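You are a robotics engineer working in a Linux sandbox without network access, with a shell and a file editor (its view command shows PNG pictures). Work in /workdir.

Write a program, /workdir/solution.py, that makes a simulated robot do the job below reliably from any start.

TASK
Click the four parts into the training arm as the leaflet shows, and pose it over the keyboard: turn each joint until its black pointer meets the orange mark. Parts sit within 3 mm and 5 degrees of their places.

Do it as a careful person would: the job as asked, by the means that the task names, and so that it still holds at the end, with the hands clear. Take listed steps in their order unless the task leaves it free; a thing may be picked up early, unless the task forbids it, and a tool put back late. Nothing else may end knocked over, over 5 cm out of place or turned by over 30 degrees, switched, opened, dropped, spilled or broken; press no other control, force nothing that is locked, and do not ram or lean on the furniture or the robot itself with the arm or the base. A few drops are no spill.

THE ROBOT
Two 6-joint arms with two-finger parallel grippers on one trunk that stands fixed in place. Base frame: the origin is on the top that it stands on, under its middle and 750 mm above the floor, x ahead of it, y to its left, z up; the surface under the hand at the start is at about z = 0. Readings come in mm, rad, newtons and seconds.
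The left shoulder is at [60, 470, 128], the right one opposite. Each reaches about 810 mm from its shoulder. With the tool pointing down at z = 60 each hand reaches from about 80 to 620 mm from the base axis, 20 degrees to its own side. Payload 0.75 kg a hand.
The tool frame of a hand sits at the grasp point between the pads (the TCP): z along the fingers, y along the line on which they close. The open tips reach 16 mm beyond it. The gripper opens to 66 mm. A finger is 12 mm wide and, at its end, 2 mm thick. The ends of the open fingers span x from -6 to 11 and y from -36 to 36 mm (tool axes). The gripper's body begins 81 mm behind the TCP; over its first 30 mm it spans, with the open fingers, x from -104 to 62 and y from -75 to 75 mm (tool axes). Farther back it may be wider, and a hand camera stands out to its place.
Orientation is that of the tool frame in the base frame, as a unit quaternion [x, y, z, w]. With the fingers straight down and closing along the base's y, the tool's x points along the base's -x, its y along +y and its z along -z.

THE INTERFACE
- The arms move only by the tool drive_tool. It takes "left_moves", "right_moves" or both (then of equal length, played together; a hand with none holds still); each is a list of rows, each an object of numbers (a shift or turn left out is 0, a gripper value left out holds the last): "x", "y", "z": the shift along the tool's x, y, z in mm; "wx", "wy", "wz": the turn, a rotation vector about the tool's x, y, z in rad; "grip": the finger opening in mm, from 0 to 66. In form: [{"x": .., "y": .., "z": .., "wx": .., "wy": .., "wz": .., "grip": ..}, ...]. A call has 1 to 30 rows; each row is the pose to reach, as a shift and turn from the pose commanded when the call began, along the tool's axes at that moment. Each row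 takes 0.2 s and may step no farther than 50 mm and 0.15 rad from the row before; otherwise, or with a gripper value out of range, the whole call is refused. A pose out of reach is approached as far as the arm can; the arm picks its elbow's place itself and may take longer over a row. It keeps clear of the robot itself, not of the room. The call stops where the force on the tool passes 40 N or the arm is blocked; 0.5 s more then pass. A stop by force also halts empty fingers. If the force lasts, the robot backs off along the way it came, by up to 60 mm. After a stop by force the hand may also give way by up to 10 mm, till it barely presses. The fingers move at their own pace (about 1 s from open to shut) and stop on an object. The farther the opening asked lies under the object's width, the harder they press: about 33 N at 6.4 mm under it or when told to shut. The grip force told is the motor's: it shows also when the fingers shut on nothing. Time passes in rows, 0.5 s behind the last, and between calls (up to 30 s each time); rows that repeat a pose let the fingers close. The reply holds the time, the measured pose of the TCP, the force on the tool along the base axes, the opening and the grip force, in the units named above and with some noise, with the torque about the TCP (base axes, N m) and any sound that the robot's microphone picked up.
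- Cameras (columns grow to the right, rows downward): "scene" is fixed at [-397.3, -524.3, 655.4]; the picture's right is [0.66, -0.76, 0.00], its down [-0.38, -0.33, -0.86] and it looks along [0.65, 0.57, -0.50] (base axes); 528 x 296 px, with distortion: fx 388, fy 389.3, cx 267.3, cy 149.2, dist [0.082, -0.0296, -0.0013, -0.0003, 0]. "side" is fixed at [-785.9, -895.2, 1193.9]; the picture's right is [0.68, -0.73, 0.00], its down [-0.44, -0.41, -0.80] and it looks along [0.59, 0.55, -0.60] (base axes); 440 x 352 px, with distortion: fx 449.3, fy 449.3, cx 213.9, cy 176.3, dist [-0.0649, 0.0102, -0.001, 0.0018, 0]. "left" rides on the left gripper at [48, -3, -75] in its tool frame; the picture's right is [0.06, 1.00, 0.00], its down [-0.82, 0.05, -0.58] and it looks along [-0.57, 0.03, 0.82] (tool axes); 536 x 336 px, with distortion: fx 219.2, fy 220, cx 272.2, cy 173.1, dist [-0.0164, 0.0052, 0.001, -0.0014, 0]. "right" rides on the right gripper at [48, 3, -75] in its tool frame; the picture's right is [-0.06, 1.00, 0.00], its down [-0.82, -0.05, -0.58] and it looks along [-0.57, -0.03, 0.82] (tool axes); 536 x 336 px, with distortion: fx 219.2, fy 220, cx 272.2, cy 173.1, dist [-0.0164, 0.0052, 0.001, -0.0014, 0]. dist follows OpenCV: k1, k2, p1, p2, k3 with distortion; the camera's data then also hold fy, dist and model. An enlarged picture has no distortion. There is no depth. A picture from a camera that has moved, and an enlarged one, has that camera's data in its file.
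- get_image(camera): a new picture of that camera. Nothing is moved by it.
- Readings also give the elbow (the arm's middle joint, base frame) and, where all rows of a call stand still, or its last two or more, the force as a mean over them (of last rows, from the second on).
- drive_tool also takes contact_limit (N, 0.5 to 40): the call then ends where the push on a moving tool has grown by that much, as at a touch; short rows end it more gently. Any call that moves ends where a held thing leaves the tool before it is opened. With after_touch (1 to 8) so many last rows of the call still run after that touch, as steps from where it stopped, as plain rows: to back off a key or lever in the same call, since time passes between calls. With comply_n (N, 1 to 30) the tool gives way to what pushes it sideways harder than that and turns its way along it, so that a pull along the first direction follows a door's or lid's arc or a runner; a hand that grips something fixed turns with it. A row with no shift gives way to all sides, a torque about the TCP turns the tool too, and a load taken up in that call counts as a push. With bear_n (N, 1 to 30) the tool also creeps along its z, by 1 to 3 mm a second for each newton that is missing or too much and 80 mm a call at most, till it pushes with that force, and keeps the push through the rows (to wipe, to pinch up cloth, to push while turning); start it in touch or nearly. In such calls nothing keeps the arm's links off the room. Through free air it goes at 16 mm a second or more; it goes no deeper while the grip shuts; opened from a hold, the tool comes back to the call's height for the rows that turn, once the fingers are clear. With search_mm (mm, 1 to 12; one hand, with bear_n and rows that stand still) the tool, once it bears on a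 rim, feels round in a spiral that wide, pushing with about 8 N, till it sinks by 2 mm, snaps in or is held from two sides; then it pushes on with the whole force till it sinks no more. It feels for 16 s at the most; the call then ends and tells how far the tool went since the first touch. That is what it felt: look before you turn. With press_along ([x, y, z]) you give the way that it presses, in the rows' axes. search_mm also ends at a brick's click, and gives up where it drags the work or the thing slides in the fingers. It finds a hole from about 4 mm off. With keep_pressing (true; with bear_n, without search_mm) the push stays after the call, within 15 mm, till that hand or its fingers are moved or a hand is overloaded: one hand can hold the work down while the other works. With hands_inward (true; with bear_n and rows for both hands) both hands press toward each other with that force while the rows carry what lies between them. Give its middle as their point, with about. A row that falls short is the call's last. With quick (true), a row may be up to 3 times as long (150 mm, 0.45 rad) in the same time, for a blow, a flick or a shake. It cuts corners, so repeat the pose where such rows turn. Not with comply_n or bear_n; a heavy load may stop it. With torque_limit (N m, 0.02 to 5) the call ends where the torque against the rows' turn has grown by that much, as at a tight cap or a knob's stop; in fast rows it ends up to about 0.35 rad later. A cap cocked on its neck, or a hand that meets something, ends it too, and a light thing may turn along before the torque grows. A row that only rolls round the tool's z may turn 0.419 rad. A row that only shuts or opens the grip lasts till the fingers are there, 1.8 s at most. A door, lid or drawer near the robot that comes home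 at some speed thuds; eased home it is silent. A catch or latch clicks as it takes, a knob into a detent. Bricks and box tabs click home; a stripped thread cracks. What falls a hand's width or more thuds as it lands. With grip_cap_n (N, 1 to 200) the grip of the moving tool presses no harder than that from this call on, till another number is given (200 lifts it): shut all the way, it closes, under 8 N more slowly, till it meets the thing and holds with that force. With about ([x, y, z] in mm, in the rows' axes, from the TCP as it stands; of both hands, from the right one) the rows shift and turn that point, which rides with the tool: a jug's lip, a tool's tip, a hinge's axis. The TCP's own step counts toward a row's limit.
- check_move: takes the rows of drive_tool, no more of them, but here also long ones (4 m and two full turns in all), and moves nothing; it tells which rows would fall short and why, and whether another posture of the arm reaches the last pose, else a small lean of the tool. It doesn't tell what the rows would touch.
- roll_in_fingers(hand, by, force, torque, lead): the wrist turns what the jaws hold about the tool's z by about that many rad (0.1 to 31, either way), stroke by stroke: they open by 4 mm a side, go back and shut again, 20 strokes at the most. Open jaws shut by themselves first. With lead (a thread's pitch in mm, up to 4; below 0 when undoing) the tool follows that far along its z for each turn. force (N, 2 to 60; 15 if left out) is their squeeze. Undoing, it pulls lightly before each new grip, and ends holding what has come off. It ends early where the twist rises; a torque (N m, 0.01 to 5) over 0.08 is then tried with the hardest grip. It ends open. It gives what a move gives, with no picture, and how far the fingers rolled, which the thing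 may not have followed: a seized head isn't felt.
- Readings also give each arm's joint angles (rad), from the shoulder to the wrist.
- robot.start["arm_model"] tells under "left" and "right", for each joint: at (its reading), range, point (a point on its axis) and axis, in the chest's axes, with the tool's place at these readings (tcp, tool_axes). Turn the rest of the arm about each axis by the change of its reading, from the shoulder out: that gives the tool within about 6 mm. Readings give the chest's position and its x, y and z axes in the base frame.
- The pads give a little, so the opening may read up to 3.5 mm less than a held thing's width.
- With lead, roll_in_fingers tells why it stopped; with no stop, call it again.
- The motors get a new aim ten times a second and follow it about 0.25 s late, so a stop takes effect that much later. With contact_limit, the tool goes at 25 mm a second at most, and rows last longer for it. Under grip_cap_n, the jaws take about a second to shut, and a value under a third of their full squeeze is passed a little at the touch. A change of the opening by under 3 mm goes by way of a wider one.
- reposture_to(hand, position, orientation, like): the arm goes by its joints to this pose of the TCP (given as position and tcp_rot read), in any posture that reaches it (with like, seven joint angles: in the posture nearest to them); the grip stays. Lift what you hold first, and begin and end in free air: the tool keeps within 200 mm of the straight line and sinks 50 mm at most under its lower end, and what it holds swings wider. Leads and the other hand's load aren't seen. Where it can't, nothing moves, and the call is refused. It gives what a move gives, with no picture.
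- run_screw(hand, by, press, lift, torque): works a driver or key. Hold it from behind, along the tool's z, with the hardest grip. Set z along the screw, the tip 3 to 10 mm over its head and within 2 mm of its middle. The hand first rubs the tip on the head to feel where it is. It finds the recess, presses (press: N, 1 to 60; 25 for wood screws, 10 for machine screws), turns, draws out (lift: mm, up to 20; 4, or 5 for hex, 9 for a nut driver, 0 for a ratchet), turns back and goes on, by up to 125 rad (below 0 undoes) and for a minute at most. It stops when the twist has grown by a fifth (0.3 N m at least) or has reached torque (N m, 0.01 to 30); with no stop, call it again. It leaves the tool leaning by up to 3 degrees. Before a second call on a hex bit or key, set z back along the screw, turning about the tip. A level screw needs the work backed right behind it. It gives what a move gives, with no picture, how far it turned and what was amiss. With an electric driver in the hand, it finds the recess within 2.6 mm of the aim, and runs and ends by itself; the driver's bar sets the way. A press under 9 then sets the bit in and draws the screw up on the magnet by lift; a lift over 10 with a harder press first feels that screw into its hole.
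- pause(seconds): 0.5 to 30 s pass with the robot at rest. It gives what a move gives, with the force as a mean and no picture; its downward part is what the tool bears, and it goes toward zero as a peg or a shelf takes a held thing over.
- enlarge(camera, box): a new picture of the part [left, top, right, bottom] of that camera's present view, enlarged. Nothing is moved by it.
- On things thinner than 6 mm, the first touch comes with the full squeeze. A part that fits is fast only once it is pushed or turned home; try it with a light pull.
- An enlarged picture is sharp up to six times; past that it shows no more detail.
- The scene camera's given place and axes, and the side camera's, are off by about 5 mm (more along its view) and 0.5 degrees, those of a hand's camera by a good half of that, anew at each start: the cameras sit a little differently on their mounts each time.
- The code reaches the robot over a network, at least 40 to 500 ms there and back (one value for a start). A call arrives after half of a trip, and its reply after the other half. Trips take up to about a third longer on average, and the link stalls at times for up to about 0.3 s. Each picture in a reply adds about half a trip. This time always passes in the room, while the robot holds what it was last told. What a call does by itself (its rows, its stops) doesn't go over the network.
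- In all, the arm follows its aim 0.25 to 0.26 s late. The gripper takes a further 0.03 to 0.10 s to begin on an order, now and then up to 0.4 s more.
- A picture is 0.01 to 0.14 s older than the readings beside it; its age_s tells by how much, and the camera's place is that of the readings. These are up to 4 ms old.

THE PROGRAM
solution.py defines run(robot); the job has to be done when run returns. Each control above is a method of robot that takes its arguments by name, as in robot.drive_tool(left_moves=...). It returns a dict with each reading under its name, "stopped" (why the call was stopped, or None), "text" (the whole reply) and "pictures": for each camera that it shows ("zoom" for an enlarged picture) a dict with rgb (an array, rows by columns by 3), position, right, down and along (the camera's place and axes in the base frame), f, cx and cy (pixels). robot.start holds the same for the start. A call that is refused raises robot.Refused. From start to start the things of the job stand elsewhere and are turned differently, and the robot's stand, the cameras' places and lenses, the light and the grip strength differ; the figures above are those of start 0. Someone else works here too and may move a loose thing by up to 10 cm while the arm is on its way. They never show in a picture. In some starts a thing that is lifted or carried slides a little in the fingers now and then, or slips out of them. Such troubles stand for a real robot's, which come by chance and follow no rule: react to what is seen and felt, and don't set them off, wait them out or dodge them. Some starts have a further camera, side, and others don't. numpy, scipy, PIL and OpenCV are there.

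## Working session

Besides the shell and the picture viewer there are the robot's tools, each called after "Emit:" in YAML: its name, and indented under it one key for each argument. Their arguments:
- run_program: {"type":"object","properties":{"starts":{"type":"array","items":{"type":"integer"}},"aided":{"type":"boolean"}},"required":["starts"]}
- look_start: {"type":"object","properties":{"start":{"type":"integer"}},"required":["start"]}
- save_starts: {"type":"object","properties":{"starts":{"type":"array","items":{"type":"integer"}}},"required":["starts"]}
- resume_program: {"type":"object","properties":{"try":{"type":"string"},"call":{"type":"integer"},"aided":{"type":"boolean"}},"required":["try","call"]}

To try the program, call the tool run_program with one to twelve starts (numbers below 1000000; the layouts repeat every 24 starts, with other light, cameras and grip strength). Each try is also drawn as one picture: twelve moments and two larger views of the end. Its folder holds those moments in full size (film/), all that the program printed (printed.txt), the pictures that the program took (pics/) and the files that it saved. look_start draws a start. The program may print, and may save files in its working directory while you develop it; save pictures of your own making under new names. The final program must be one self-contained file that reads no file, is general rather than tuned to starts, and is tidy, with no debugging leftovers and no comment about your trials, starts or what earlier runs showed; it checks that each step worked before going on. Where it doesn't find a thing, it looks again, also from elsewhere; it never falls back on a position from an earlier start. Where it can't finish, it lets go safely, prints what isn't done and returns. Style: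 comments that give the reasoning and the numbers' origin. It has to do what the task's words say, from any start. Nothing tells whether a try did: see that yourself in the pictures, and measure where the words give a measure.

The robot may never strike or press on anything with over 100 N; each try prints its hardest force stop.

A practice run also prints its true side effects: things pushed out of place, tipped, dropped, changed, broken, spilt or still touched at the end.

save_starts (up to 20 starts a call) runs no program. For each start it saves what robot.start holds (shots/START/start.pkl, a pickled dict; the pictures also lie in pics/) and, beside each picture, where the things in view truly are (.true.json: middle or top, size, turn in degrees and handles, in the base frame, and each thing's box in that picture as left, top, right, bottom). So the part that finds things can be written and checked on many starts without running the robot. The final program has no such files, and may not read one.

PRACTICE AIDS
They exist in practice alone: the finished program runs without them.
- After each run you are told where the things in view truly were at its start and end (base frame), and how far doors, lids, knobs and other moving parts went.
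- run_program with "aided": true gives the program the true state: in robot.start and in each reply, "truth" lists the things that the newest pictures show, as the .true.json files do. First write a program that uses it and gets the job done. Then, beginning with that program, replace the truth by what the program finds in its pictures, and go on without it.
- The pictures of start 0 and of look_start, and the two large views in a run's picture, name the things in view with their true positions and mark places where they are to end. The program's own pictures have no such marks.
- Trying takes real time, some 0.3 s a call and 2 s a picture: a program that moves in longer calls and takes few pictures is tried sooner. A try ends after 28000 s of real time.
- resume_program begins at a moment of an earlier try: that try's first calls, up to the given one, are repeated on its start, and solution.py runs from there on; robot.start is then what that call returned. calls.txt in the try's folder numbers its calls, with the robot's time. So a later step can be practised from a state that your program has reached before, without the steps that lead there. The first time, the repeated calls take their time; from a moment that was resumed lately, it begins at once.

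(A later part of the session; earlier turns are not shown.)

View /workdir/v/a.png

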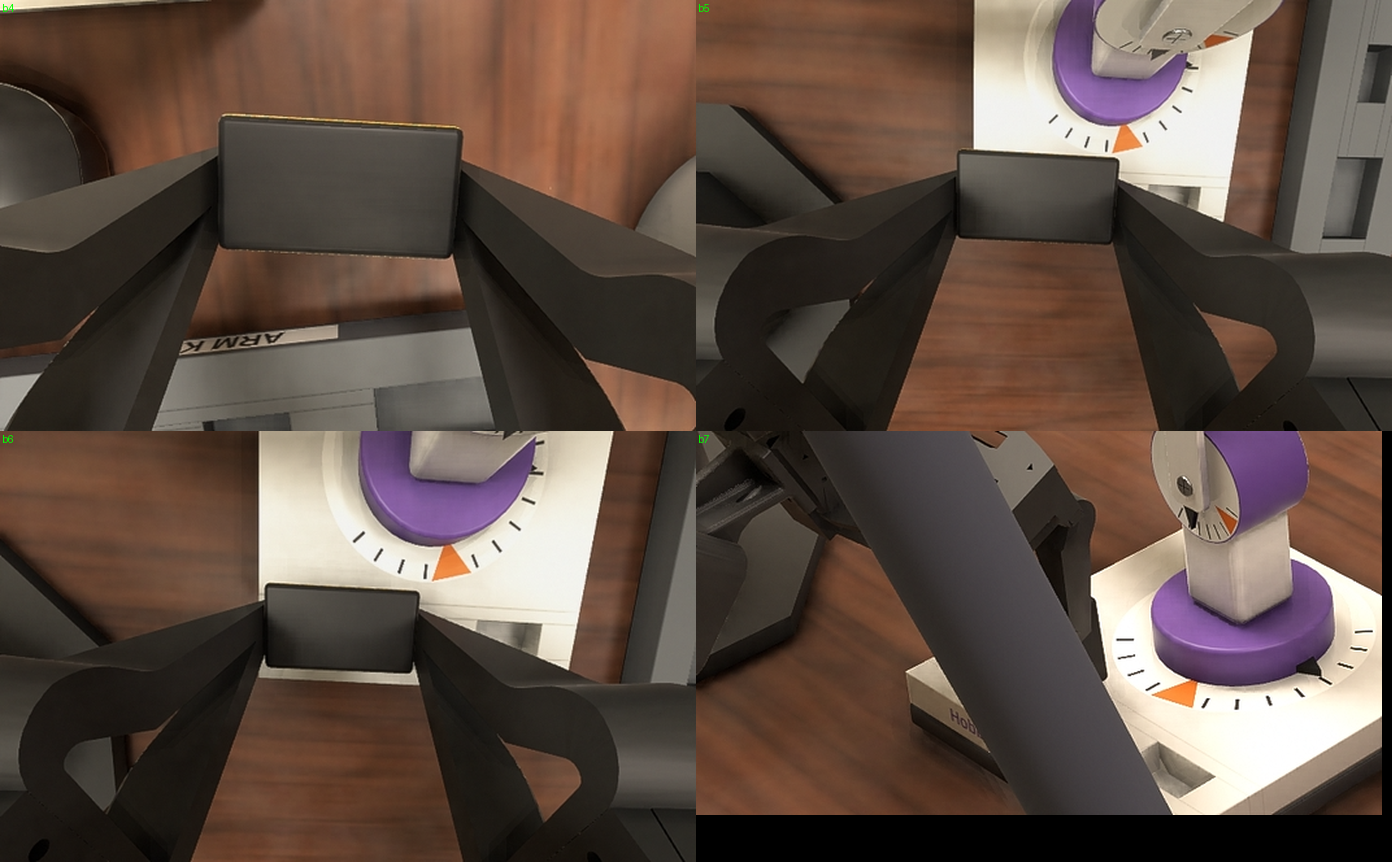

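```bash
cd /workdir && ls && cat src/10_geom.py src/20_arm.py
```

```text
a1.py
a2.py
ana.py
dev.py
e1.py
e2.py
e3.py
err.pkl
kin.py
last.sh
mk.sh
mont.py
ov.py
pics
runs
shots
solution.py
src
start0
t.py
tools_sum.py
v
xlib.py
import cv2
import numpy as np
from scipy.optimize import least_squares
from scipy.spatial.transform import Rotation

inv, norm = np.linalg.inv, np.linalg.norm


class Stuck(Exception):
    """A step that can't be done or can't be confirmed."""


# ---------------------------------------------------------------------------------------------
# Geometry. Poses are 4 x 4 matrices, lengths are mm.
# ---------------------------------------------------------------------------------------------

def frame(axes=np.eye(3), origin=(0, 0, 0)):
    T = np.eye(4)
    T[:3, :3], T[:3, 3] = axes, origin
    return T


def shift(x=0., y=0., z=0.):
    return frame(origin=(x, y, z))


def turn(axis, degrees):
    c, s = np.cos(np.radians(degrees)), np.sin(np.radians(degrees))
    i, j = {"x": (1, 2), "y": (2, 0), "z": (0, 1)}[axis]
    T = np.eye(4)
    T[i, i], T[i, j], T[j, i], T[j, j] = c, -s, s, c
    return T


def screw(six):
    """The pose for a shift and a rotation vector (rad)."""
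    return frame(cv2.Rodrigues(np.array(six[3:], float))[0], six[:3])


def unscrew(T):
    return np.r_[T[:3, 3], Rotation.from_matrix(T[:3, :3]).as_rotvec()]


def apply(T, points):
    return np.asarray(points, float) @ T[:3, :3].T + T[:3, 3]


def between(A, B, share):
    return A @ screw(unscrew(inv(A) @ B) * share)


def apart(A, B):
    """How far two poses are from each other: mm and degrees."""
    d = unscrew(inv(A) @ B)
    return norm(d[:3]), np.degrees(norm(d[3:]))


def heading(T):
    return np.degrees(np.arctan2(T[1, 0], T[0, 0]))


def pointing(point, yaw, lean=0.):
    """A tool pose, fingers down. The camera is on the side that `yaw` points away from; a positive
    lean swings it over the fingertips (at 30 degrees it looks straight down on them)."""
    return shift(*point) @ turn("z", yaw) @ turn("y", 180 + lean)


# ---------------------------------------------------------------------------------------------
# The robot's arms: kinematics, and their bulk as a set of balls.
# Joint order: heading of the arm, shoulder, elbow, forearm roll, wrist bend, tool roll.
# ---------------------------------------------------------------------------------------------

UPPER_ARM, FOREARM, WRIST_TO_TCP = 305.9, 300., 200.    # from robot.start["arm_model"]
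CRANK = np.arctan2(60, 300)                             # the upper arm is bent forward by 60 mm
# The joints' ranges, less room for the error of the readings. The wrist stays bent, away from
# its singular pose, and the elbow stays short of straight.
JOINT_LOW = np.array([-2.9, -1.7, .42, -2.9, .3, -2.93])
JOINT_HIGH = np.array([2.9, 1.15, 2.9, 2.9, 2.1, 2.93])
FLANGE = np.array([[0, 0, 1.], [0, 1, 0], [-1, 0, 0]])  # tool axes in the last link's axes


def forward(joints, shoulder):
    """Tool poses, elbows and wrists for rows of joint angles."""
    q = np.atleast_2d(joints)
    out = np.c_[np.cos(q[:, 0]), np.sin(q[:, 0]), np.zeros(len(q))]
    lean = (q[:, 1] + CRANK)[:, None]
    elbow = shoulder + UPPER_ARM * (np.sin(lean) * out + np.cos(lean) * [0, 0, 1])
    fore = Rotation.from_euler("ZY", np.c_[q[:, 0], q[:, 1] + q[:, 2] - np.pi / 2]).as_matrix()
    wrist = elbow + FOREARM * fore[:, :, 0]
    T = np.tile(np.eye(4), (len(q), 1, 1))
    T[:, :3, :3] = fore @ Rotation.from_euler("XYX", q[:, 3:]).as_matrix() @ FLANGE
    T[:, :3, 3] = wrist + WRIST_TO_TCP * T[:, :3, 2]
    return T, elbow, wrist


def inverse(poses, shoulder):
    """Joint angles, elbow up, for tool poses. Out of reach, the arm comes out straight."""
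    T = np.reshape(poses, (-1, 4, 4))
    d = T[:, :3, 3] - WRIST_TO_TCP * T[:, :3, 2] - shoulder
    head, flat = np.arctan2(d[:, 1], d[:, 0]), np.hypot(d[:, 0], d[:, 1])
    far = np.clip(norm(d, axis=1), 20, UPPER_ARM + FOREARM)
    spread = (UPPER_ARM ** 2 + far ** 2 - FOREARM ** 2) / (2 * UPPER_ARM * far)
    lean = np.arctan2(flat, d[:, 2]) - np.arccos(np.clip(spread, -1, 1))
    dip = np.arctan2(UPPER_ARM * np.cos(lean) - d[:, 2], flat - UPPER_ARM * np.sin(lean))
    fore = Rotation.from_euler("ZY", np.c_[head, dip]).as_matrix()
    G = fore.transpose(0, 2, 1) @ T[:, :3, :3] @ FLANGE.T
    return np.c_[head, lean - CRANK, dip - lean + CRANK + np.pi / 2,
                 np.arctan2(G[:, 1, 0], -G[:, 2, 0]), np.arccos(np.clip(G[:, 0, 0], -1, 1)),
                 np.arctan2(G[:, 0, 1], G[:, 0, 2])]


def in_range(joints):
    return np.all((joints > JOINT_LOW) & (joints < JOINT_HIGH), axis=-1)


def gripper_balls(opening):
    """Rows of x, y, z, radius in tool axes. A finger is a V that widens by 0.35 mm a side and
    thickens by 0.47 mm for each mm from its tip. The other balls are 4 mm fatter than the part."""
    balls = []
    for side in (-1, 1):
        for back in (3, 9, 17, 27, 40, 56, 74):
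            r = min(1.5 + .235 * back, 15)
            for edge in (-1, 1):
                balls.append((edge * max(5 + .35 * back - r, 3), side * (opening / 2 + r - .5), 16 - back, r))
        balls += [(x, side * y, -97, 25) for x in (-7, 7) for y in (20, 42, 62)]    # the rail
    balls += [(40, 0, -90, 15), (57, 0, -86, 18),                                   # the camera
              (-48, 0, -135, 22), (-86, 0, -131, 33),                               # its bracket
              (-5, 0, -135, 34), (0, 0, -168, 34), (0, 0, -200, 36)]                # the motors
    return np.array(balls, float)


class Solid:
    """A box, or with `drum` a cylinder along its y, that the arms keep clear of."""

    def __init__(self, name, pose, low, high, drum=False):
        low, high = np.array(low, float), np.array(high, float)
        self.name, self.drum, self.half = name, drum, (high - low) / 2
        self.pose = pose @ shift(*(low + high) / 2)

    def distance(self, points):
        local = np.abs((points - self.pose[:3, 3]) @ self.pose[:3, :3])
        if self.drum:
            local[..., 0], local[..., 2] = np.hypot(local[..., 0], local[..., 2]), 0
        over = local - self.half
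        return norm(np.maximum(over, 0), axis=-1) + np.minimum(over.max(axis=-1), 0)


def clearance(joints, shoulder, tool_balls, solids):
    """For each row of joint angles, the gap between the arm and the nearest solid."""
    T, elbow, wrist = forward(joints, shoulder)
    tool = tool_balls[:, :3] @ T[:, :3, :3].transpose(0, 2, 1) + T[:, None, :3, 3]
    along = np.linspace(0, 1, 8)[:-1, None]
    links = [a[:, None] + along * (b - a)[:, None] for a, b in ((shoulder[None], elbow), (elbow, wrist))]
    points = np.concatenate([tool] + links, axis=1)
    radii = np.r_[tool_balls[:, 3], [34] * 7, 40, [34] * 6]
    return np.min([(solid.distance(points) - radii).min(axis=1) for solid in solids], axis=0)


JOINT_REACH = np.array([450, 450, 400, 200, 220, 110.])     # mm of the hand's way for one rad


def joint_line(a, b, step):
    count = int(norm((b - a) * JOINT_REACH) / step) + 1
    return a + np.linspace(0, 1, count + 1)[1:, None] * (b - a)


def find_way(start, goal, gap_of, rng):
    """Corners of a free way in joint space, by two growing trees. It keeps 25 mm from everything,
    or less if it must; near its ends it keeps what those have."""
    ends = np.array([start, goal])
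    end_gaps = gap_of(ends) - 2

    def free(a, b, margin):
        q = joint_line(a, b, 12)
        way = norm((q[:, None] - ends) * JOINT_REACH, axis=2)
        return np.all(gap_of(q) >= np.minimum(margin, (end_gaps + .08 * way).min(axis=1)))

    for margin in (25, 15, 8):
        if free(start, goal, margin):
            return [start, goal]
        trees = [[[start]], [[goal]]]
        for tries in range(500):
            grow, other = trees[tries % 2], trees[1 - tries % 2]
            aim = start + rng.random() * (goal - start) + rng.normal(size=6) * [.3, .4, .4, .3, .4, .6]
            aim = np.clip(aim, JOINT_LOW, JOINT_HIGH)
            stem = min(grow, key=lambda way: norm((way[-1] - aim) * JOINT_REACH))
            aim = stem[-1] + (aim - stem[-1]) * min(1, 160 / norm((aim - stem[-1]) * JOINT_REACH))
            if not free(stem[-1], aim, margin):
                continue
            grow.append(stem + [aim])
            meet = min(other, key=lambda way: norm((way[-1] - aim) * JOINT_REACH))
            if free(aim, meet[-1], margin):
                way = (grow[-1] + meet[::-1])[::-1 if tries % 2 else 1]
                corners = [way[0]]
                while len(way) > 1:
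                    skip = next(k for k in range(len(way) - 1, 0, -1) if k == 1 or free(way[0], way[k], margin))
                    way = way[skip:]
                    corners.append(way[0])
                return corners
    return None
```

```bash
cd /workdir && cat src/30_things.py src/50_hand.py dev.py e3.py mk.sh last.sh mont.py
```

```text
# ---------------------------------------------------------------------------------------------
# The kit, measured in enlarged pictures. The plate's frame lies on the desk under the plate's
# middle, with x toward the keyboard; a part's frame lies under its foot.
# ---------------------------------------------------------------------------------------------

PLATE_HALF, PLATE_TOP = 75., 26.
TURRET_AT = 22.                         # the turret's axis, ahead of the plate's middle
SHOULDER_HEIGHT, UPPER_LINK, FORE_LINK = 100., 130., 120.
DRUM_RADIUS, DRUM_HALF = 25., 17.
JOINTS = ("turret", "shoulder", "elbow", "wrist")


def link_frames(plate, angles):
    """Frames of turret, upper link, fore link and end piece: y along the joint, x along the link."""
    turret = plate @ shift(TURRET_AT) @ turn("z", angles[0])
    upper = turret @ shift(z=SHOULDER_HEIGHT) @ turn("y", angles[1] - 90)
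    fore = upper @ shift(UPPER_LINK) @ turn("y", angles[2] + 90)
    return turret, upper, fore, fore @ shift(FORE_LINK) @ turn("y", angles[3])


def training_arm_solids(plate, angles):
    turret, upper, fore, end = link_frames(plate, angles)
    solids = [Solid("plate", plate, (-75, -75, 0), (75, 75, PLATE_TOP)),
              Solid("turret", turret @ turn("x", 90), (-32, 26, -32), (32, 42, 32), drum=True),
              Solid("turret", turret, (-15, -15, 40), (15, 15, 80))]
    for name, link, length, half in (("upper link", upper, 110, 15), ("fore link", fore, 100, 13),
                                     ("end piece", end, 97, 10)):
        solids += [Solid(name, link, (-25, -23, -25), (25, 23, 25), drum=True),
                   Solid(name, link, (0, -23, -half - 1), (38, 23, half + 1)),
                   Solid(name, link, (38, -15, -half), (length, 15, half))]
    return solids


def furniture_solids(plate):
    """Room left for what else is on this bench, from the plate, and for the robot's own mast."""
    base = np.eye(4)
    return [Solid("desk", base, (-900, -1500, -100), (1500, 1500, 0)),
            Solid("keyboard", plate, (275, -240, 0), (440, 240, 34)),
            Solid("monitor", plate, (400, -260, 0), (600, 260, 520)),
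            Solid("computer", plate, (195, -490, 0), (600, -360, 350)),
            Solid("mouse", plate @ shift(125, -265) @ turn("z", -8), (-58, -32, 0), (58, 32, 39)),
            Solid("leaflet", plate @ shift(95, -495, 115) @ turn("y", -54), (-145, -185, -8), (145, 185, 22)),
            Solid("leaflet", plate, (95, -680, 0), (185, -313, 115)),
            Solid("fans", plate, (130, 300, 0), (300, 450, 130)),
            Solid("mast", base @ turn("x", 90), (-50, 0, -50), (50, 110, 50), drum=True),
            Solid("mast", base @ turn("y", -14), (-28, -28, 100), (28, 50, 700))]


# ---------------------------------------------------------------------------------------------
# Moving a hand. Poses are true ones: the joints' readings, put right by their offsets.
# ---------------------------------------------------------------------------------------------

ROW_KEYS = ("x", "y", "z", "wx", "wy", "wz")


class Hand:
    def __init__(self, robot, name):
        self.robot, self.name = robot, name
        start = robot.start
        self.shoulder = np.add(start["arm_model"][name]["point"][1], start["chest position"])
        self.offsets = np.zeros(6)
        self.load = np.zeros((0, 4))        # balls round what it holds, in tool axes
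        self.note(start)

    def note(self, reply):
        self.read = frame(Rotation.from_quat(reply[self.name + "_tcp_rot"]).as_matrix(),
                          reply[self.name + "_position"])
        self.opening = reply[self.name + "_grip_width"]
        self.force = np.array(reply[self.name + "_ft_force"])
        self.reply = reply
        return reply

    @property
    def joints(self):
        return inverse(self.read, self.shoulder)[0] + self.offsets

    @property
    def pose(self):
        return forward(self.joints, self.shoulder)[0][0]

    def gaps(self, joints, solids, opening=None):
        balls = np.r_[gripper_balls(self.opening if opening is None else opening), self.load]
        return clearance(joints, self.shoulder, balls, solids)

    def drive(self, joints, grip=None, **options):
        """One call through rows of true joint angles. The rows count from the present reading, so
        what the command is ahead of the soft arm stays as it is."""
        rows = []
        for T in forward(np.asarray(joints) - self.offsets, self.shoulder)[0]:
            rows.append(dict(zip(ROW_KEYS, map(float, unscrew(inv(self.read) @ T)))))
            if grip is not None:
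                rows[-1]["grip"] = float(grip)
        return self.note(self.robot.drive_tool(**{self.name + "_moves": rows}, **options))

    def follow(self, corners, grip=None):
        """Along a way in joint space, in calls that turn the tool by less than half a turn."""
        rows = [corners[0]]
        for corner in corners[1:]:
            for q in joint_line(rows[-1], corner, 4):
                mm, degrees = apart(*forward([rows[-1], q], self.shoulder)[0])
                if mm > 30 or degrees > 5.5:
                    rows.append(q)
            rows.append(corner)
        for first in range(1, len(rows), 18):
            if self.drive(rows[first:first + 18], grip)["stopped"]:
                raise Stuck("the %s arm met something on its way" % self.name)

    def line(self, goal, step=20., grip=None, rest=0, **options):
        """Straight to a pose, `step` mm a row, then `rest` rows that stand still."""
        start = self.pose
        mm, degrees = apart(start, goal)
        count = min(int(max(mm / step, degrees / 5)) + 1, 30 - rest)
        poses = [between(start, goal, (k + 1) / count) for k in range(count)] + [goal] * rest
        return self.drive(inverse(poses, self.shoulder), grip, **options)

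    def fingers(self, opening, **options):
        return self.note(self.robot.drive_tool(**{self.name + "_moves": [{"grip": float(opening)}] * 2}, **options))

import pickle
from PIL import Image
np.set_printoptions(precision=1,suppress=True,linewidth=170)
def say(h,tag='',goal=None):
    r=h.reply; T=h.pose
    e='' if goal is None else 'err %s %s'%(np.round(T[:3,3]-goal[:3,3],2),np.degrees(Rotation.from_matrix(T[:3,:3]@goal[:3,:3].T).as_rotvec()))
    extra=[l for l in r['text'].split('\n') if not l.startswith(('left','right','chest','time_s','stops so'))]
    print('%s t%.1f'%(tag,r['time_s']),T[:3,3],e,'F',h.force,'M',r[h.name+'_moment'],'g',h.opening,r[h.name+'_grasp_force'],' | '.join(extra))
def tr(r,*names):
    print('    TRUE',*['%s %s %s;'%(t['name'].split()[-1],t['centre'] if 'now' not in t else '',[t[k] for k in ('yaw','tilt','now') if k in t]) for t in r.get('truth') or [] if any(n in t['name'] for n in names)])
def snap(robot,cam,name,X=None,z=1,h=None):
    P=robot.start['pictures'][cam]; C=frame(np.c_[P['right'],P['down'],P['along']],P['position'])
    if h is not None:
        S=robot.start; C=h.pose@inv(frame(Rotation.from_quat(S[cam+'_tcp_rot']).as_matrix(),S[cam+'_position']))@C
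    H,W=P['rgb'].shape[:2]; a,b=W/z/2,H/z/2; u,v=W/2,H/2
    if X is not None:
        d=apply(inv(C),X); u,v=P['cx']+P['f']*d[0]/d[2],P['cy']+P['f']*d[1]/d[2]
    u=np.clip(u,a,W-a); v=np.clip(v,b,H-b)
    r=robot.enlarge(camera=cam,box=[float(k) for k in (u-a,v-b,u+a,v+b)]); p=dict(r['pictures']['zoom'])
    p['truth']=r.get('truth'); p['cam']=cam
    if h is not None: p['read']=h.read; p['pose']=h.pose; p['opening']=h.opening
    Image.fromarray(p['rgb']).save(name+'.png'); pickle.dump(p,open(name+'.pkl','wb'))
    return r
RNG=np.random.default_rng(0)
def travel(h,T,solids,grip=None):
    g=inverse(T,h.shoulder)[0]
    assert in_range(g),g
    way=find_way(h.joints,g,lambda q:h.gaps(q,solids),RNG)
    assert way is not None
    h.follow(way,grip); h.line(T)
def run(robot):
    L,R=Hand(robot,'left'),Hand(robot,'right')
    L.offsets=np.radians([0.38,0.06,0.65,-0.46,0.5,-0.41])
    W=shift(170-.18,210+1.84,0)
    sol=training_arm_solids(W,[90,0,45,-45])+furniture_solids(W)+[Solid('rack',shift(207,50),(-125,-35,0),(125,35,20)),Solid('sty',shift(307,53),(-8,-8,0),(8,8,106))]
    travel(R,pointing((170,-400,300),0),sol)
    for attempt in range(3):
        t=[t for t in robot.get_image(camera='scene')['truth'] if t['name']=='battery pack'][0]
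        B=shift(t['centre'][0]+2.5,t['centre'][1]+1.84)@turn('z',t['yaw'])
        G=B@pointing((0,0,22),90,25)@shift(0,0,-10)
        travel(L,shift(z=60)@G,sol,grip=66)
        L.line(G); L.line(G); say(L,'down',G)
        L.fingers(0); say(L,'shut',G)
        r=L.line(shift(z=50)@G,step=10); say(L,'up',shift(z=50)@G); print(r['stopped'])
        if attempt==0: print(r['text'])
        for k in range(2):
            r=L.note(robot.pause(seconds=.5)); say(L,'pause')
        if L.reply['left_grasp_force']>10 and L.opening>40: break
    tr(snap(robot,'left','b4',None,1.5,L),'battery')
    held=inv(G)@B
    L.load=np.array([[0,y,15,22] for y in (-10,10)])
    P=W@shift(-50.5,36.2,26)@turn('z',90)
    H=shift(z=8)@P@inv(held)
    travel(L,shift(z=30)@H,sol); say(L,'hover',shift(z=30)@H)
    tr(snap(robot,'left','b5',None,1,L),'battery')
    for k in range(5):
        L.line(H); say(L,'servo',H)
    for d in ([1,0,0],[0,1,0],[-1,-1,0]):
        for k in range(3):
            L.line(shift(*d)@H); say(L,'servo%s'%d,shift(*d)@H)
    tr(snap(robot,'left','b6',None,1,L),'battery')
    snap(robot,'scene','b7',P[:3,3]+[0,0,30],6)
    print('\n'*3000)
#!/bin/bash
cd /workdir; cat src/*.py dev.py $1 > solution.py
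#!/bin/bash
ls -d /workdir/runs/* | tail -${1:-1} | head -1
import sys,glob
from PIL import Image, ImageDraw
# usage: mont.py out cols scale files...
out,cols,sc=sys.argv[1],int(sys.argv[2]),float(sys.argv[3])
fs=sys.argv[4:]
ims=[Image.open(f).convert('RGB') for f in fs]
w=int(max(i.width for i in ims)*sc);h=int(max(i.height for i in ims)*sc)
W=Image.new('RGB',(w*cols,h*((len(ims)+cols-1)//cols)))
for k,(im,f) in enumerate(zip(ims,fs)):
    im=im.resize((int(im.width*sc),int(im.height*sc)),Image.LANCZOS)
    ImageDraw.Draw(im).text((2,2),f.split('/')[-1][:-4],fill=(0,255,0))
    W.paste(im,((k%cols)*w,(k//cols)*h))
W.save(out)
```

```bash
cd /workdir && cat ana.py a2.py ov.py; ls runs shots; cat shots/0/*scene*.true.json | head -80
```

```text
import numpy as np, pickle, cv2, glob
from PIL import Image
from scipy.spatial.transform import Rotation as Rot
np.set_printoptions(precision=2,suppress=True,linewidth=160)
def ld(f): return pickle.load(open(f,'rb'))
def sv(a,f='v/a.png',sc=1):
    if sc!=1: a=cv2.resize(a,None,fx=sc,fy=sc,interpolation=cv2.INTER_CUBIC)
    Image.fromarray(a).save(f)
from scipy.optimize import least_squares
def T4(R=np.eye(3),p=(0,0,0)):
    T=np.eye(4);T[:3,:3]=R;T[:3,3]=p;return T
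def exp6(d): return T4(Rot.from_rotvec(d[3:]).as_matrix(),d[:3])
def log6(T): return np.r_[T[:3,3],Rot.from_matrix(T[:3,:3]).as_rotvec()]
def deg6(T): v=log6(T); v[3:]=np.degrees(v[3:]); return v
inv=np.linalg.inv
def camT(P):
    R=np.c_[P['right'],P['down'],P['along']]; u,s,vt=np.linalg.svd(R); return T4(u@vt,P['position'])
def toolT(rd,h='left'): return T4(Rot.from_quat(rd[h+'_tcp_rot']).as_matrix(),rd[h+'_position'])
def proj(P,T,X):
    "T: model->camera"
    Y=X@T[:3,:3].T+T[:3,3]
    return np.c_[P['cx']+P['f']*Y[:,0]/Y[:,2],P['cy']+P['f']*Y[:,1]/Y[:,2]]
def rect(cx,cy,a,b,z,step,sign):
    X=[];N=[]
    for (n,h,l) in [((1,0),a,b),((-1,0),a,b),((0,1),b,a),((0,-1),b,a)]:
        n=np.array(n+(0,),float); t=np.array([-n[1],n[0],0])
        for s in np.linspace(-l+1.5,l-1.5,int(2*l/step)):
            X.append(np.array([cx,cy,z])+n*h+t*s); N.append(-n*sign)
    return np.array(X),np.array(N)
PL=[rect(0,0,75,75,26,3,1),rect(-50.5,36.2,14.6,25.6,26,2,-1),rect(-50.5,-42.6,8.6,15.6,26,2,-1)]
PX=np.vstack([p[0] for p in PL]);PN=np.vstack([p[1] for p in PL])
def edges(P,img,T,X,N,r):
    Tn=np.cross(N,[0,0,1.])
    u=proj(P,T,X); t=proj(P,T,X+Tn*.1)-u; n=np.c_[-t[:,1],t[:,0]]; n/=np.linalg.norm(n,axis=1)[:,None]
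    n*=np.sign(((proj(P,T,X+N*.1)-u)*n).sum(1))[:,None]
    s=np.arange(-r-1,r+1.01,.5)
    pts=(u[:,None]+s[None,:,None]*n[:,None]).astype(np.float32)
    pr=cv2.remap(img,pts[...,0],pts[...,1],cv2.INTER_LINEAR,borderValue=np.nan)
    g=np.nan_to_num(pr[:,2:]-pr[:,:-2]); s=s[1:-1]
    k=np.argmax((g*np.exp(-.5*(s/r/1.2)**2))[:,1:-1],1)+1; i=np.arange(len(k))
    a,b,c=g[i,k-1],g[i,k],g[i,k+1]; off=np.clip(.5*(a-c)/np.minimum(a-2*b+c,-1e-6),-1,1)*.5
    return u+(s[k]+off)[:,None]*n,n,b
def fitplate(P,T,rs=(12,8,4,2,2)):
    img=cv2.GaussianBlur(P['rgb'][...,2].astype(np.float32),(0,0),.7)
    for r in rs:
        q,n,b=edges(P,img,T,PX,PN,r); ok=b>8
        f=lambda d:((proj(P,T@exp6(d),PX[ok])-q[ok])*n[ok]).sum(1)
        s=least_squares(f,np.zeros(6),loss='cauchy',f_scale=max(.3,r/6),x_scale=[1,1,1,.01,.01,.01])
        T=T@exp6(s.x)
    return T,np.abs(s.fun),q[ok]
def coarse(P,T,R=70):
    img=cv2.GaussianBlur(P['rgb'][...,2].astype(np.float32),(0,0),2)
    gx=cv2.Sobel(img,-1,1,0)/8;gy=cv2.Sobel(img,-1,0,1)/8
    best=(-1,)
    for a in np.radians(np.arange(-8,8.1,2)):
        T1=T@exp6([0,0,0,0,0,a]); u=proj(P,T1,PX); n=proj(P,T1,PX+PN)-u; n/=np.linalg.norm(n,axis=1)[:,None]
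        d=np.mgrid[-R:R+1:3,-R:R+1:3].reshape(2,-1).T
        pts=(u[None]+d[:,None]).astype(np.float32)
        sc=np.clip(cv2.remap(gx,pts[...,0],pts[...,1],0)*n[:,0]+cv2.remap(gy,pts[...,0],pts[...,1],0)*n[:,1],0,10).sum(1)
        if sc.max()>best[0]: best=(sc.max(),T1,d[sc.argmax()])
    _,T1,d=best
    return exp6([0,0,0,-d[1]/P['f'],d[0]/P['f'],0])@T1
def ik(p,R,side=1):
    "joint angles (6), elbow, wrist for the TCP pose; None if out of reach"
    S=np.array([60,470*side,128.]); w=np.array(p)-200*R[:,2]; d=w-S
    head=np.arctan2(d[1],d[0]); r=np.hypot(d[0],d[1]); D=np.hypot(r,d[2]); L1,L2=305.9,300.
    if D>L1+L2-2: return None
    up=np.pi/2-np.arctan2(d[2],r)-np.arccos((L1**2+D**2-L2**2)/(2*L1*D))
    e=np.array([L1*np.sin(up),L1*np.cos(up)]); pitch=np.arctan2(e[1]-d[2],r-e[0])
    q1=up-.1974; q3=pitch-q1+np.pi/2
    F=Rot.from_euler('ZY',[head,pitch]).as_matrix()
    G=F.T@R@np.array([[0,0,1.],[0,1,0],[-1,0,0]]).T
    a,b,c=Rot.from_matrix(G).as_euler('XYX')
    return np.array([-side*head,q1,q3,-side*a,b,-side*c]),S+np.array([e[0]*np.cos(head),e[0]*np.sin(head),e[1]]),w
def jac(T,side=1):
    "twists of the six joints at the TCP, world axes"
    q,e,w=ik(T[:3,3],T[:3,:3],side); S=np.array([60,470*side,128.]); head=-side*q[0]
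    y=np.array([-np.sin(head),np.cos(head),0]); f=(w-e)/np.linalg.norm(w-e); z=T[:3,2]
    k=np.cross(f,z); k/=np.linalg.norm(k)
    J=[]
    for a,p in [(np.array([0,0,1.]),S),(y,S),(y,e),(f,w),(k,w),(z,w)]: J.append(np.r_[np.cross(a,T[:3,3]-p),a])
    return np.array(J).T,e,w
from ana import *
D=ld('err.pkl')
for run,L in D.items():
    A=[];b=[]
    for rd,tool,toolt,n in L:
        e=np.r_[toolt[:3,3]-tool[:3,3],Rot.from_matrix(toolt[:3,:3]@tool[:3,:3].T).as_rotvec()]
        if np.linalg.norm(e[:3])>25: continue
        J,el,w=jac(tool); R=tool[:3,:3]; B=np.zeros((6,6));B[:3,:3]=R;B[3:,3:]=R
        A.append(np.c_[J,B,np.eye(6)[:,:2]]); b.append(e)
    A=np.array(A);b=np.array(b)
    Wt=np.array([1,1,1,200,200,200.])
    sig=np.r_[[.04]*6,3,3,3,.005,.005,.005,.5,.5]
    AA=np.vstack([(A*Wt[None,:,None]).reshape(-1,A.shape[2]),np.diag(.5/sig)]); bb=np.r_[(b*Wt).ravel(),np.zeros(len(sig))]
    x=np.linalg.lstsq(AA,bb,rcond=None)[0]; r=b-A@x; r[:,3:]=np.degrees(r[:,3:])
    print(run,'joints',np.degrees(x[:6]),'mount',x[6:9],np.degrees(x[9:12]),x[12:],'\n   rms',np.sqrt((r**2).mean(0)),'max',np.abs(r).max(0))
from ana import *
def R_(ax,a): return T4(Rot.from_euler(ax,a,degrees=True).as_matrix())
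def P_(*p): return T4(p=p)
def frames(W,a):
    t=W@P_(22,0,0)@R_('z',a[0]); s=t@P_(0,0,100)@R_('y',a[1]-90); e=s@P_(130,0,0)@R_('y',90+a[2]); w=e@P_(120,0,0)@R_('y',a[3])
    return t,s,e,w
def box(T,x0,x1,hy,z0,z1):
    c=np.array([[x,y,z] for x in (x0,x1) for y in (-hy,hy) for z in (z0,z1)],float)
    return [c[[i,j]]@T[:3,:3].T+T[:3,3] for i in range(8) for j in range(i) if bin(i^j).count('1')==1]
def circ(T,c,r,ax):
    a=np.linspace(0,2*np.pi,49); X=np.zeros((49,3)); i,j=[k for k in range(3) if k!=ax]; X[:,i]=r*np.cos(a);X[:,j]=r*np.sin(a)
    return [(X+c)@T[:3,:3].T+T[:3,3]]
def model(W,a,G):
    t,s,e,w=frames(W,a); L=[]
    L+=box(W,-75,75,75,8,26)
    L+=circ(t,[0,0,G['dz']],G['dr'],2)+circ(t,[0,0,27],G['dr'],2)+box(t,-G['c'],G['c'],G['cy'],G['dz'],75)
    for F,r,h in ((s,G['r1'],G['h1']),(e,G['r2'],G['h2']),(w,G['r3'],G['h3'])):
        L+=circ(F,[0,h,0],r,1)+circ(F,[0,-h,0],r,1)
        L+=box(F,r+G['y0'],r+G['y1'],h+G['fy'],-G['fz'],G['fz'])
    L+=box(s,45,105,G['uy'],-G['uz'],G['uz'])+box(e,45,98,G['ey'],-G['ez'],G['ez'])
    L+=box(w,G['b0'],G['b1'],G['by'],-G['bz'],G['bz'])+circ(w,[G['hx'],0,G['bz']],G['hr'],2)+box(w,G['sx']-G['s'],G['sx']+G['s'],G['s'],G['bz'],G['bz'])
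    return L
def draw(P,C,L,sc=2):
    im=cv2.resize(P['rgb'],None,fx=sc,fy=sc,interpolation=cv2.INTER_CUBIC)
    for X in L:
        u=(proj(P,inv(C),X)+.5)*sc-.5
        cv2.polylines(im,[np.int32(u*16)],False,(0,255,0),1,cv2.LINE_AA,4)
    return im
def scene_cam(run,y0):
    P=ld('runs/%s/s3.pkl'%run); W=T4(p=[170,y0,0]); C=camT(P)
    T=coarse(P,inv(C)@W); return C,T,W,P
G=dict(dz=42,dr=32,c=15,cy=15,r1=27,h1=20,r2=27,h2=20,r3=25,h3=17,y0=3,y1=13,fy=5,fz=14,uy=15,uz=15,ey=13,ez=12,b0=38,b1=100,by=16,bz=10,hx=85,hr=5,sx=57,s=6.5)
runs:
002_start1
004_start1
005_start0
006_start0
007_start0
008_start12
008_start16
008_start22
008_start3
009_start0
010_start0
011_start0
012_start0

shots:
0
1
10
11
12
14
15
16
17
18
19
2
20
21
22
23
28
3
5
6
7
8
9cat: 'shots/0/*scene*.true.json': No such file or directory
```

```bash
cd /workdir && ls shots/0 shots/0/pics; python3 -c "
import json
d=json.load(open('shots/0/pics/000_scene.true.json'))
for t in d if isinstance(d,list) else d['things']: print(t)
"; grep . runs/012_start0/printed.txt; cat runs/012_start0/calls.txt | head -40; python3 mont.py v/a.png 2 1.5 start0/pics/000_scene.png start0/pics/000_left.png start0/pics/000_right.png start0/pics/000_side.png
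```

```text
shots/0:
pics
start.pkl

shots/0/pics:
000_left.json
000_left.png
000_left.true.json
000_right.json
000_right.png
000_right.true.json
000_scene.json
000_scene.png
000_scene.true.json
000_side.json
000_side.png
000_side.true.json
{'name': 'battery pack', 'centre': [152.0, -51.0, 18.0], 'size': [50.0, 28.0, 36.0], 'yaw': -7.0, 'tilt': 0, 'foot_top_z': [0.0, 36.0], 'box': [254, 213, 276, 238]}
{'name': 'radio receiver', 'centre': [282.0, 144.0, 25.0], 'size': [30.0, 16.0, 50.0], 'yaw': 177.0, 'tilt': 0, 'foot_top_z': [0.0, 50.0], 'box': [239, 164, 250, 180]}
{'name': 'signal lamp', 'centre': [366.0, 90.0, 16.0], 'size': [20.0, 20.0, 31.0], 'yaw': 40.0, 'tilt': 0, 'foot_top_z': [0.0, 31.0], 'box': [277, 163, 280, 173]}
{'name': 'stylus', 'centre': [307.0, 53.0, 63.0], 'size': [15.0, 15.0, 86.0], 'yaw': 2.0, 'tilt': 0, 'foot_top_z': [20.0, 106.0], 'box': [271, 153, 277, 164]}
{'name': 'usb stick', 'centre': [372.0, -192.0, 154.0], 'size': [19.0, 10.0, 46.0], 'yaw': -177.0, 'tilt': 90, 'foot_top_z': [145.0, 164.0]}
{'name': 'training arm elbow', 'centre': [192.0, 274.0, 166.0], 'moves': 'turns', 'axis': [-1.0, 0.0, 0.0], 'pivot': [192.0, 210.0, 230.0], 'now': 45.0, 'shut_open': [-75.0, 45.0], 'box': [173, 108, 198, 139]}
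{'name': 'training arm wrist', 'centre': [192.0, 348.0, 145.0], 'moves': 'turns', 'axis': [-1.0, 0.0, 0.0], 'pivot': [192.0, 295.0, 145.0], 'now': -45.0, 'shut_open': [-75.0, 75.0], 'box': [158, 114, 182, 135]}
{'name': 'training arm shoulder', 'centre': [192.0, 210.0, 196.0], 'moves': 'turns', 'axis': [-1.0, 0.0, 0.0], 'pivot': [192.0, 210.0, 100.0], 'now': 0.0, 'shut_open': [-30.0, 75.0], 'box': [189, 99, 211, 161]}
{'name': 'left mouse button', 'centre': [322.0, -44.0, 23.0], 'handles': [[327.0, -45.0, 27.0]], 'moves': 'slides', 'axis': [0.0, 0.0, -1.0], 'now': -0.0, 'shut_open': [0.0, 1.0], 'box': [297, 187, 306, 192]}
{'name': 'scroll wheel', 'centre': [325.0, -59.0, 22.0], 'moves': 'turns', 'axis': [-0.14, -0.99, 0.0], 'pivot': [325.0, -59.0, 22.0], 'now': -0.0, 'shut_open': [0.0, 360.0]}
{'name': 'right mouse button', 'centre': [318.0, -73.0, 23.0], 'handles': [[323.0, -73.0, 27.0]], 'moves': 'slides', 'axis': [0.0, 0.0, -1.0], 'now': -0.0, 'shut_open': [0.0, 1.0]}
{'name': 'disc tray', 'centre': [451.0, -214.0, 262.0], 'handles': [[390.0, -222.0, 290.0]], 'moves': 'slides', 'axis': [-1.0, -0.05, 0.0], 'now': 0.0, 'shut_open': [0.0, 130.0], 'box': [390, 95, 401, 117]}
{'name': 'mouse', 'centre': [295.0, -55.0, 18.0], 'size': [62.0, 114.0, 36.0], 'yaw': -98.0, 'tilt': 0, 'foot_top_z': [0.0, 37.0], 'box': [282, 191, 304, 214]}
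{'name': 'keypad point key', 'centre': [469.0, 21.0, 20.0], 'handles': [[469.0, 21.0, 25.0]], 'moves': 'slides', 'axis': [0.07, 0.0, -1.0], 'now': -0.0, 'shut_open': [0.0, 4.0]}
{'name': 'keypad enter key', 'centre': [479.0, 2.0, 21.0], 'handles': [[479.0, 2.0, 26.0]], 'moves': 'slides', 'axis': [0.07, 0.0, -1.0], 'now': -0.0, 'shut_open': [0.0, 4.0]}
{'name': 'keypad zero key', 'centre': [468.0, 49.0, 20.0], 'handles': [[469.0, 49.0, 25.0]], 'moves': 'slides', 'axis': [0.07, 0.0, -1.0], 'now': -0.0, 'shut_open': [0.0, 4.0], 'box': [302, 155, 314, 163]}
down t15.6 [155.2 -44.8  31.8] err [0.1 0.2 0.7] [-0.1 -0.  -0. ] F [-0.6  0.7  1. ] M [0.03, -0.01, 0.01] g 65.8 0.0 
shut t17.2 [155.1 -45.   31.6] err [ 0.1 -0.   0.5] [-0.4  0.2 -0.2] F [0.5 0.  3.9] M [0.13, 0.09, -0.05] g 49.2 32.7 
up t18.9 [155.5 -38.9  62.8] err [  0.5   6.1 -18.3] [ 2.1  0.4 -0.2] F [ 0.1 -0.8 -3.1] M [-0.04, 0.0, 0.01] g 49.2 32.6 
None
time_s: 18.9
left_position: [154.6, -44.2, 67.6]
left_tcp_rot: [-0.641, 0.739, -0.138, -0.154]
left_ft_force: [0.1, -0.8, -3.1]
left_moment: [-0.04, 0.0, 0.01]
left_grip_width: 49.2
left_grasp_force: 32.6
left_joint angles: [1.333, 0.414, 0.0, 1.599, 0.215, 0.747, 2.634]
left_elbow: [100.6, 296.7, 378.7]
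right_position: [168.8, -401.6, 298.5]
right_tcp_rot: [-0.002, 1.0, 0.0, -0.002]
right_ft_force: [1.0, -0.5, 0.1]
right_moment: [-0.01, 0.0, 0.05]
right_grip_width: 66.2
right_grasp_force: 0.1
right_joint angles: [0.56, -0.716, 0.0, 1.93, 0.002, 1.932, 0.555]
right_elbow: [-66.8, -552.9, 396.8]
left joints allow a turn about the tool's z of: [5.585, -0.349]
chest position: [-0.0, 0.2, 127.7]
chest axes: [[1.0, 0.0, 0.0], [0.0, 1.0, 0.0], [0.0, 0.0, 1.0]]
pause t20.2 [155.5 -38.9  63.5]  F [-0.3  0.  -3.7] M [-0.01, -0.01, -0.01] g 49.2 32.7 
pause t21.5 [155.6 -39.1  63.9]  F [ 0.5 -0.7 -3.3] M [-0.01, -0.02, 0.0] g 49.2 32.5 
    TRUE pack [158.0, -46.0, 50.0] [-7.0, 2];
hover t34.2 [114.7 248.6  96.6] err [-0.4  0.5  1.5] [-0.4 -0.2 -0.3] F [1.3 1.6 0.9] M [0.05, 0.0, -0.01] g 49.2 32.8 
    TRUE pack [123.0, 248.0, 83.0] [90.0, 1];
servo t35.9 [113.9 246.2  66.9] err [-1.2 -1.9  1.9] [ 0.2  0.2 -0.6] F [-0.6  0.   0.6] M [0.04, 0.03, 0.01] g 49.2 32.9 
servo t36.9 [115.2 247.8  64.1] err [ 0.1 -0.2 -1. ] [ 0.  -0.2 -0.3] F [-0.6  0.4  1. ] M [0.08, 0.01, 0.02] g 49.2 32.5 
servo t37.9 [115.4 247.6  63.9] err [ 0.3 -0.4 -1.2] [-0.1 -0.2 -0.3] F [-0.8 -0.7 -0.4] M [0.05, -0.01, -0.06] g 49.2 32.8 
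servo t38.9 [116.1 250.9  63.3] err [ 1.   2.9 -1.7] [0.4 0.1 0.6] F [-0.3 -0.9 -1.1] M [-0.04, 0.03, -0.01] g 49.2 32.7 
servo t39.8 [115.8 250.9  63.4] err [ 0.8  2.9 -1.6] [0.4 0.2 0.5] F [ 0.6 -1.3 -2.4] M [-0.01, -0.02, 0.08] g 49.2 33.1 
servo[1, 0, 0] t40.8 [116.  248.9  64.5] err [-0.1  0.9 -0.6] [ 0.2 -0.   0.1] F [-0.6 -0.6 -2.3] M [0.0, 0.02, 0.04] g 49.2 32.5 
servo[1, 0, 0] t41.8 [116.  248.6  64.8] err [-0.1  0.6 -0.3] [ 0.2 -0.   0.1] F [ 0.8  0.  -2.1] M [-0.05, 0.04, 0.06] g 49.2 33.2 
servo[1, 0, 0] t42.9 [116.8 247.2  65.9] err [ 0.7 -0.8  0.9] [ 0.  -0.1 -0.2] F [-0.1 -0.1 -1.1] M [0.07, 0.01, 0.0] g 49.2 32.8 
servo[0, 1, 0] t43.8 [114.4 246.3  66.3] err [-0.7 -2.8  1.3] [-0.3 -0.1 -0.2] F [-0.1 -2.4 -1.2] M [0.02, 0.06, -0.04] g 49.2 32.8 
servo[0, 1, 0] t44.9 [114.  247.2  65.8] err [-1.1 -1.9  0.8] [-0.6  0.1 -0.2] F [-1.3 -2.3 -1. ] M [0.01, 0.0, 0.03] g 49.2 32.6 
servo[0, 1, 0] t45.8 [114.4 248.3  65.8] err [-0.7 -0.8  0.8] [-0.3  0.1 -0.2] F [-0.8 -0.2 -1.3] M [-0.02, 0.03, 0.0] g 49.2 32.1 
servo[-1, -1, 0] t46.9 [114.7 250.7  65.4] err [0.6 3.7 0.3] [0.2 0.1 0.1] F [ 0.   0.6 -1.1] M [-0.05, -0.03, -0.02] g 49.2 32.5 
servo[-1, -1, 0] t47.9 [115.1 249.3  63.9] err [ 1.   2.3 -1.1] [ 0.6 -0.   0.2] F [ 0.2  1.9 -0.2] M [0.06, 0.03, 0.02] g 49.2 33.0 
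servo[-1, -1, 0] t48.8 [115.2 246.6  64.8] err [ 1.1 -0.4 -0.3] [ 0.1 -0.1  0.1] F [ 0.8  1.1 -0.3] M [0.04, 0.04, 0.04] g 49.2 32.9 
    TRUE pack [124.0, 246.0, 47.0] [90.0, 2];
1 4.7 s drive_tool
2 5.9 s drive_tool
3 6.2 s get_image
4 10.8 s drive_tool
5 12.0 s drive_tool
6 13.0 s drive_tool
7 14.6 s drive_tool
8 15.6 s drive_tool
9 17.2 s drive_tool
10 18.9 s drive_tool
11 20.2 s pause
12 21.5 s pause
13 21.8 s enlarge
14 26.6 s drive_tool
15 31.0 s drive_tool
16 33.2 s drive_tool
17 34.2 s drive_tool
18 34.5 s enlarge
19 35.9 s drive_tool
20 36.9 s drive_tool
21 37.9 s drive_tool
22 38.9 s drive_tool
23 39.8 s drive_tool
24 40.8 s drive_tool
25 41.8 s drive_tool
26 42.9 s drive_tool
27 43.8 s drive_tool
28 44.9 s drive_tool
29 45.8 s drive_tool
30 46.9 s drive_tool
31 47.9 s drive_tool
32 48.8 s drive_tool
33 49.1 s enlarge
34 49.7 s enlarge
```

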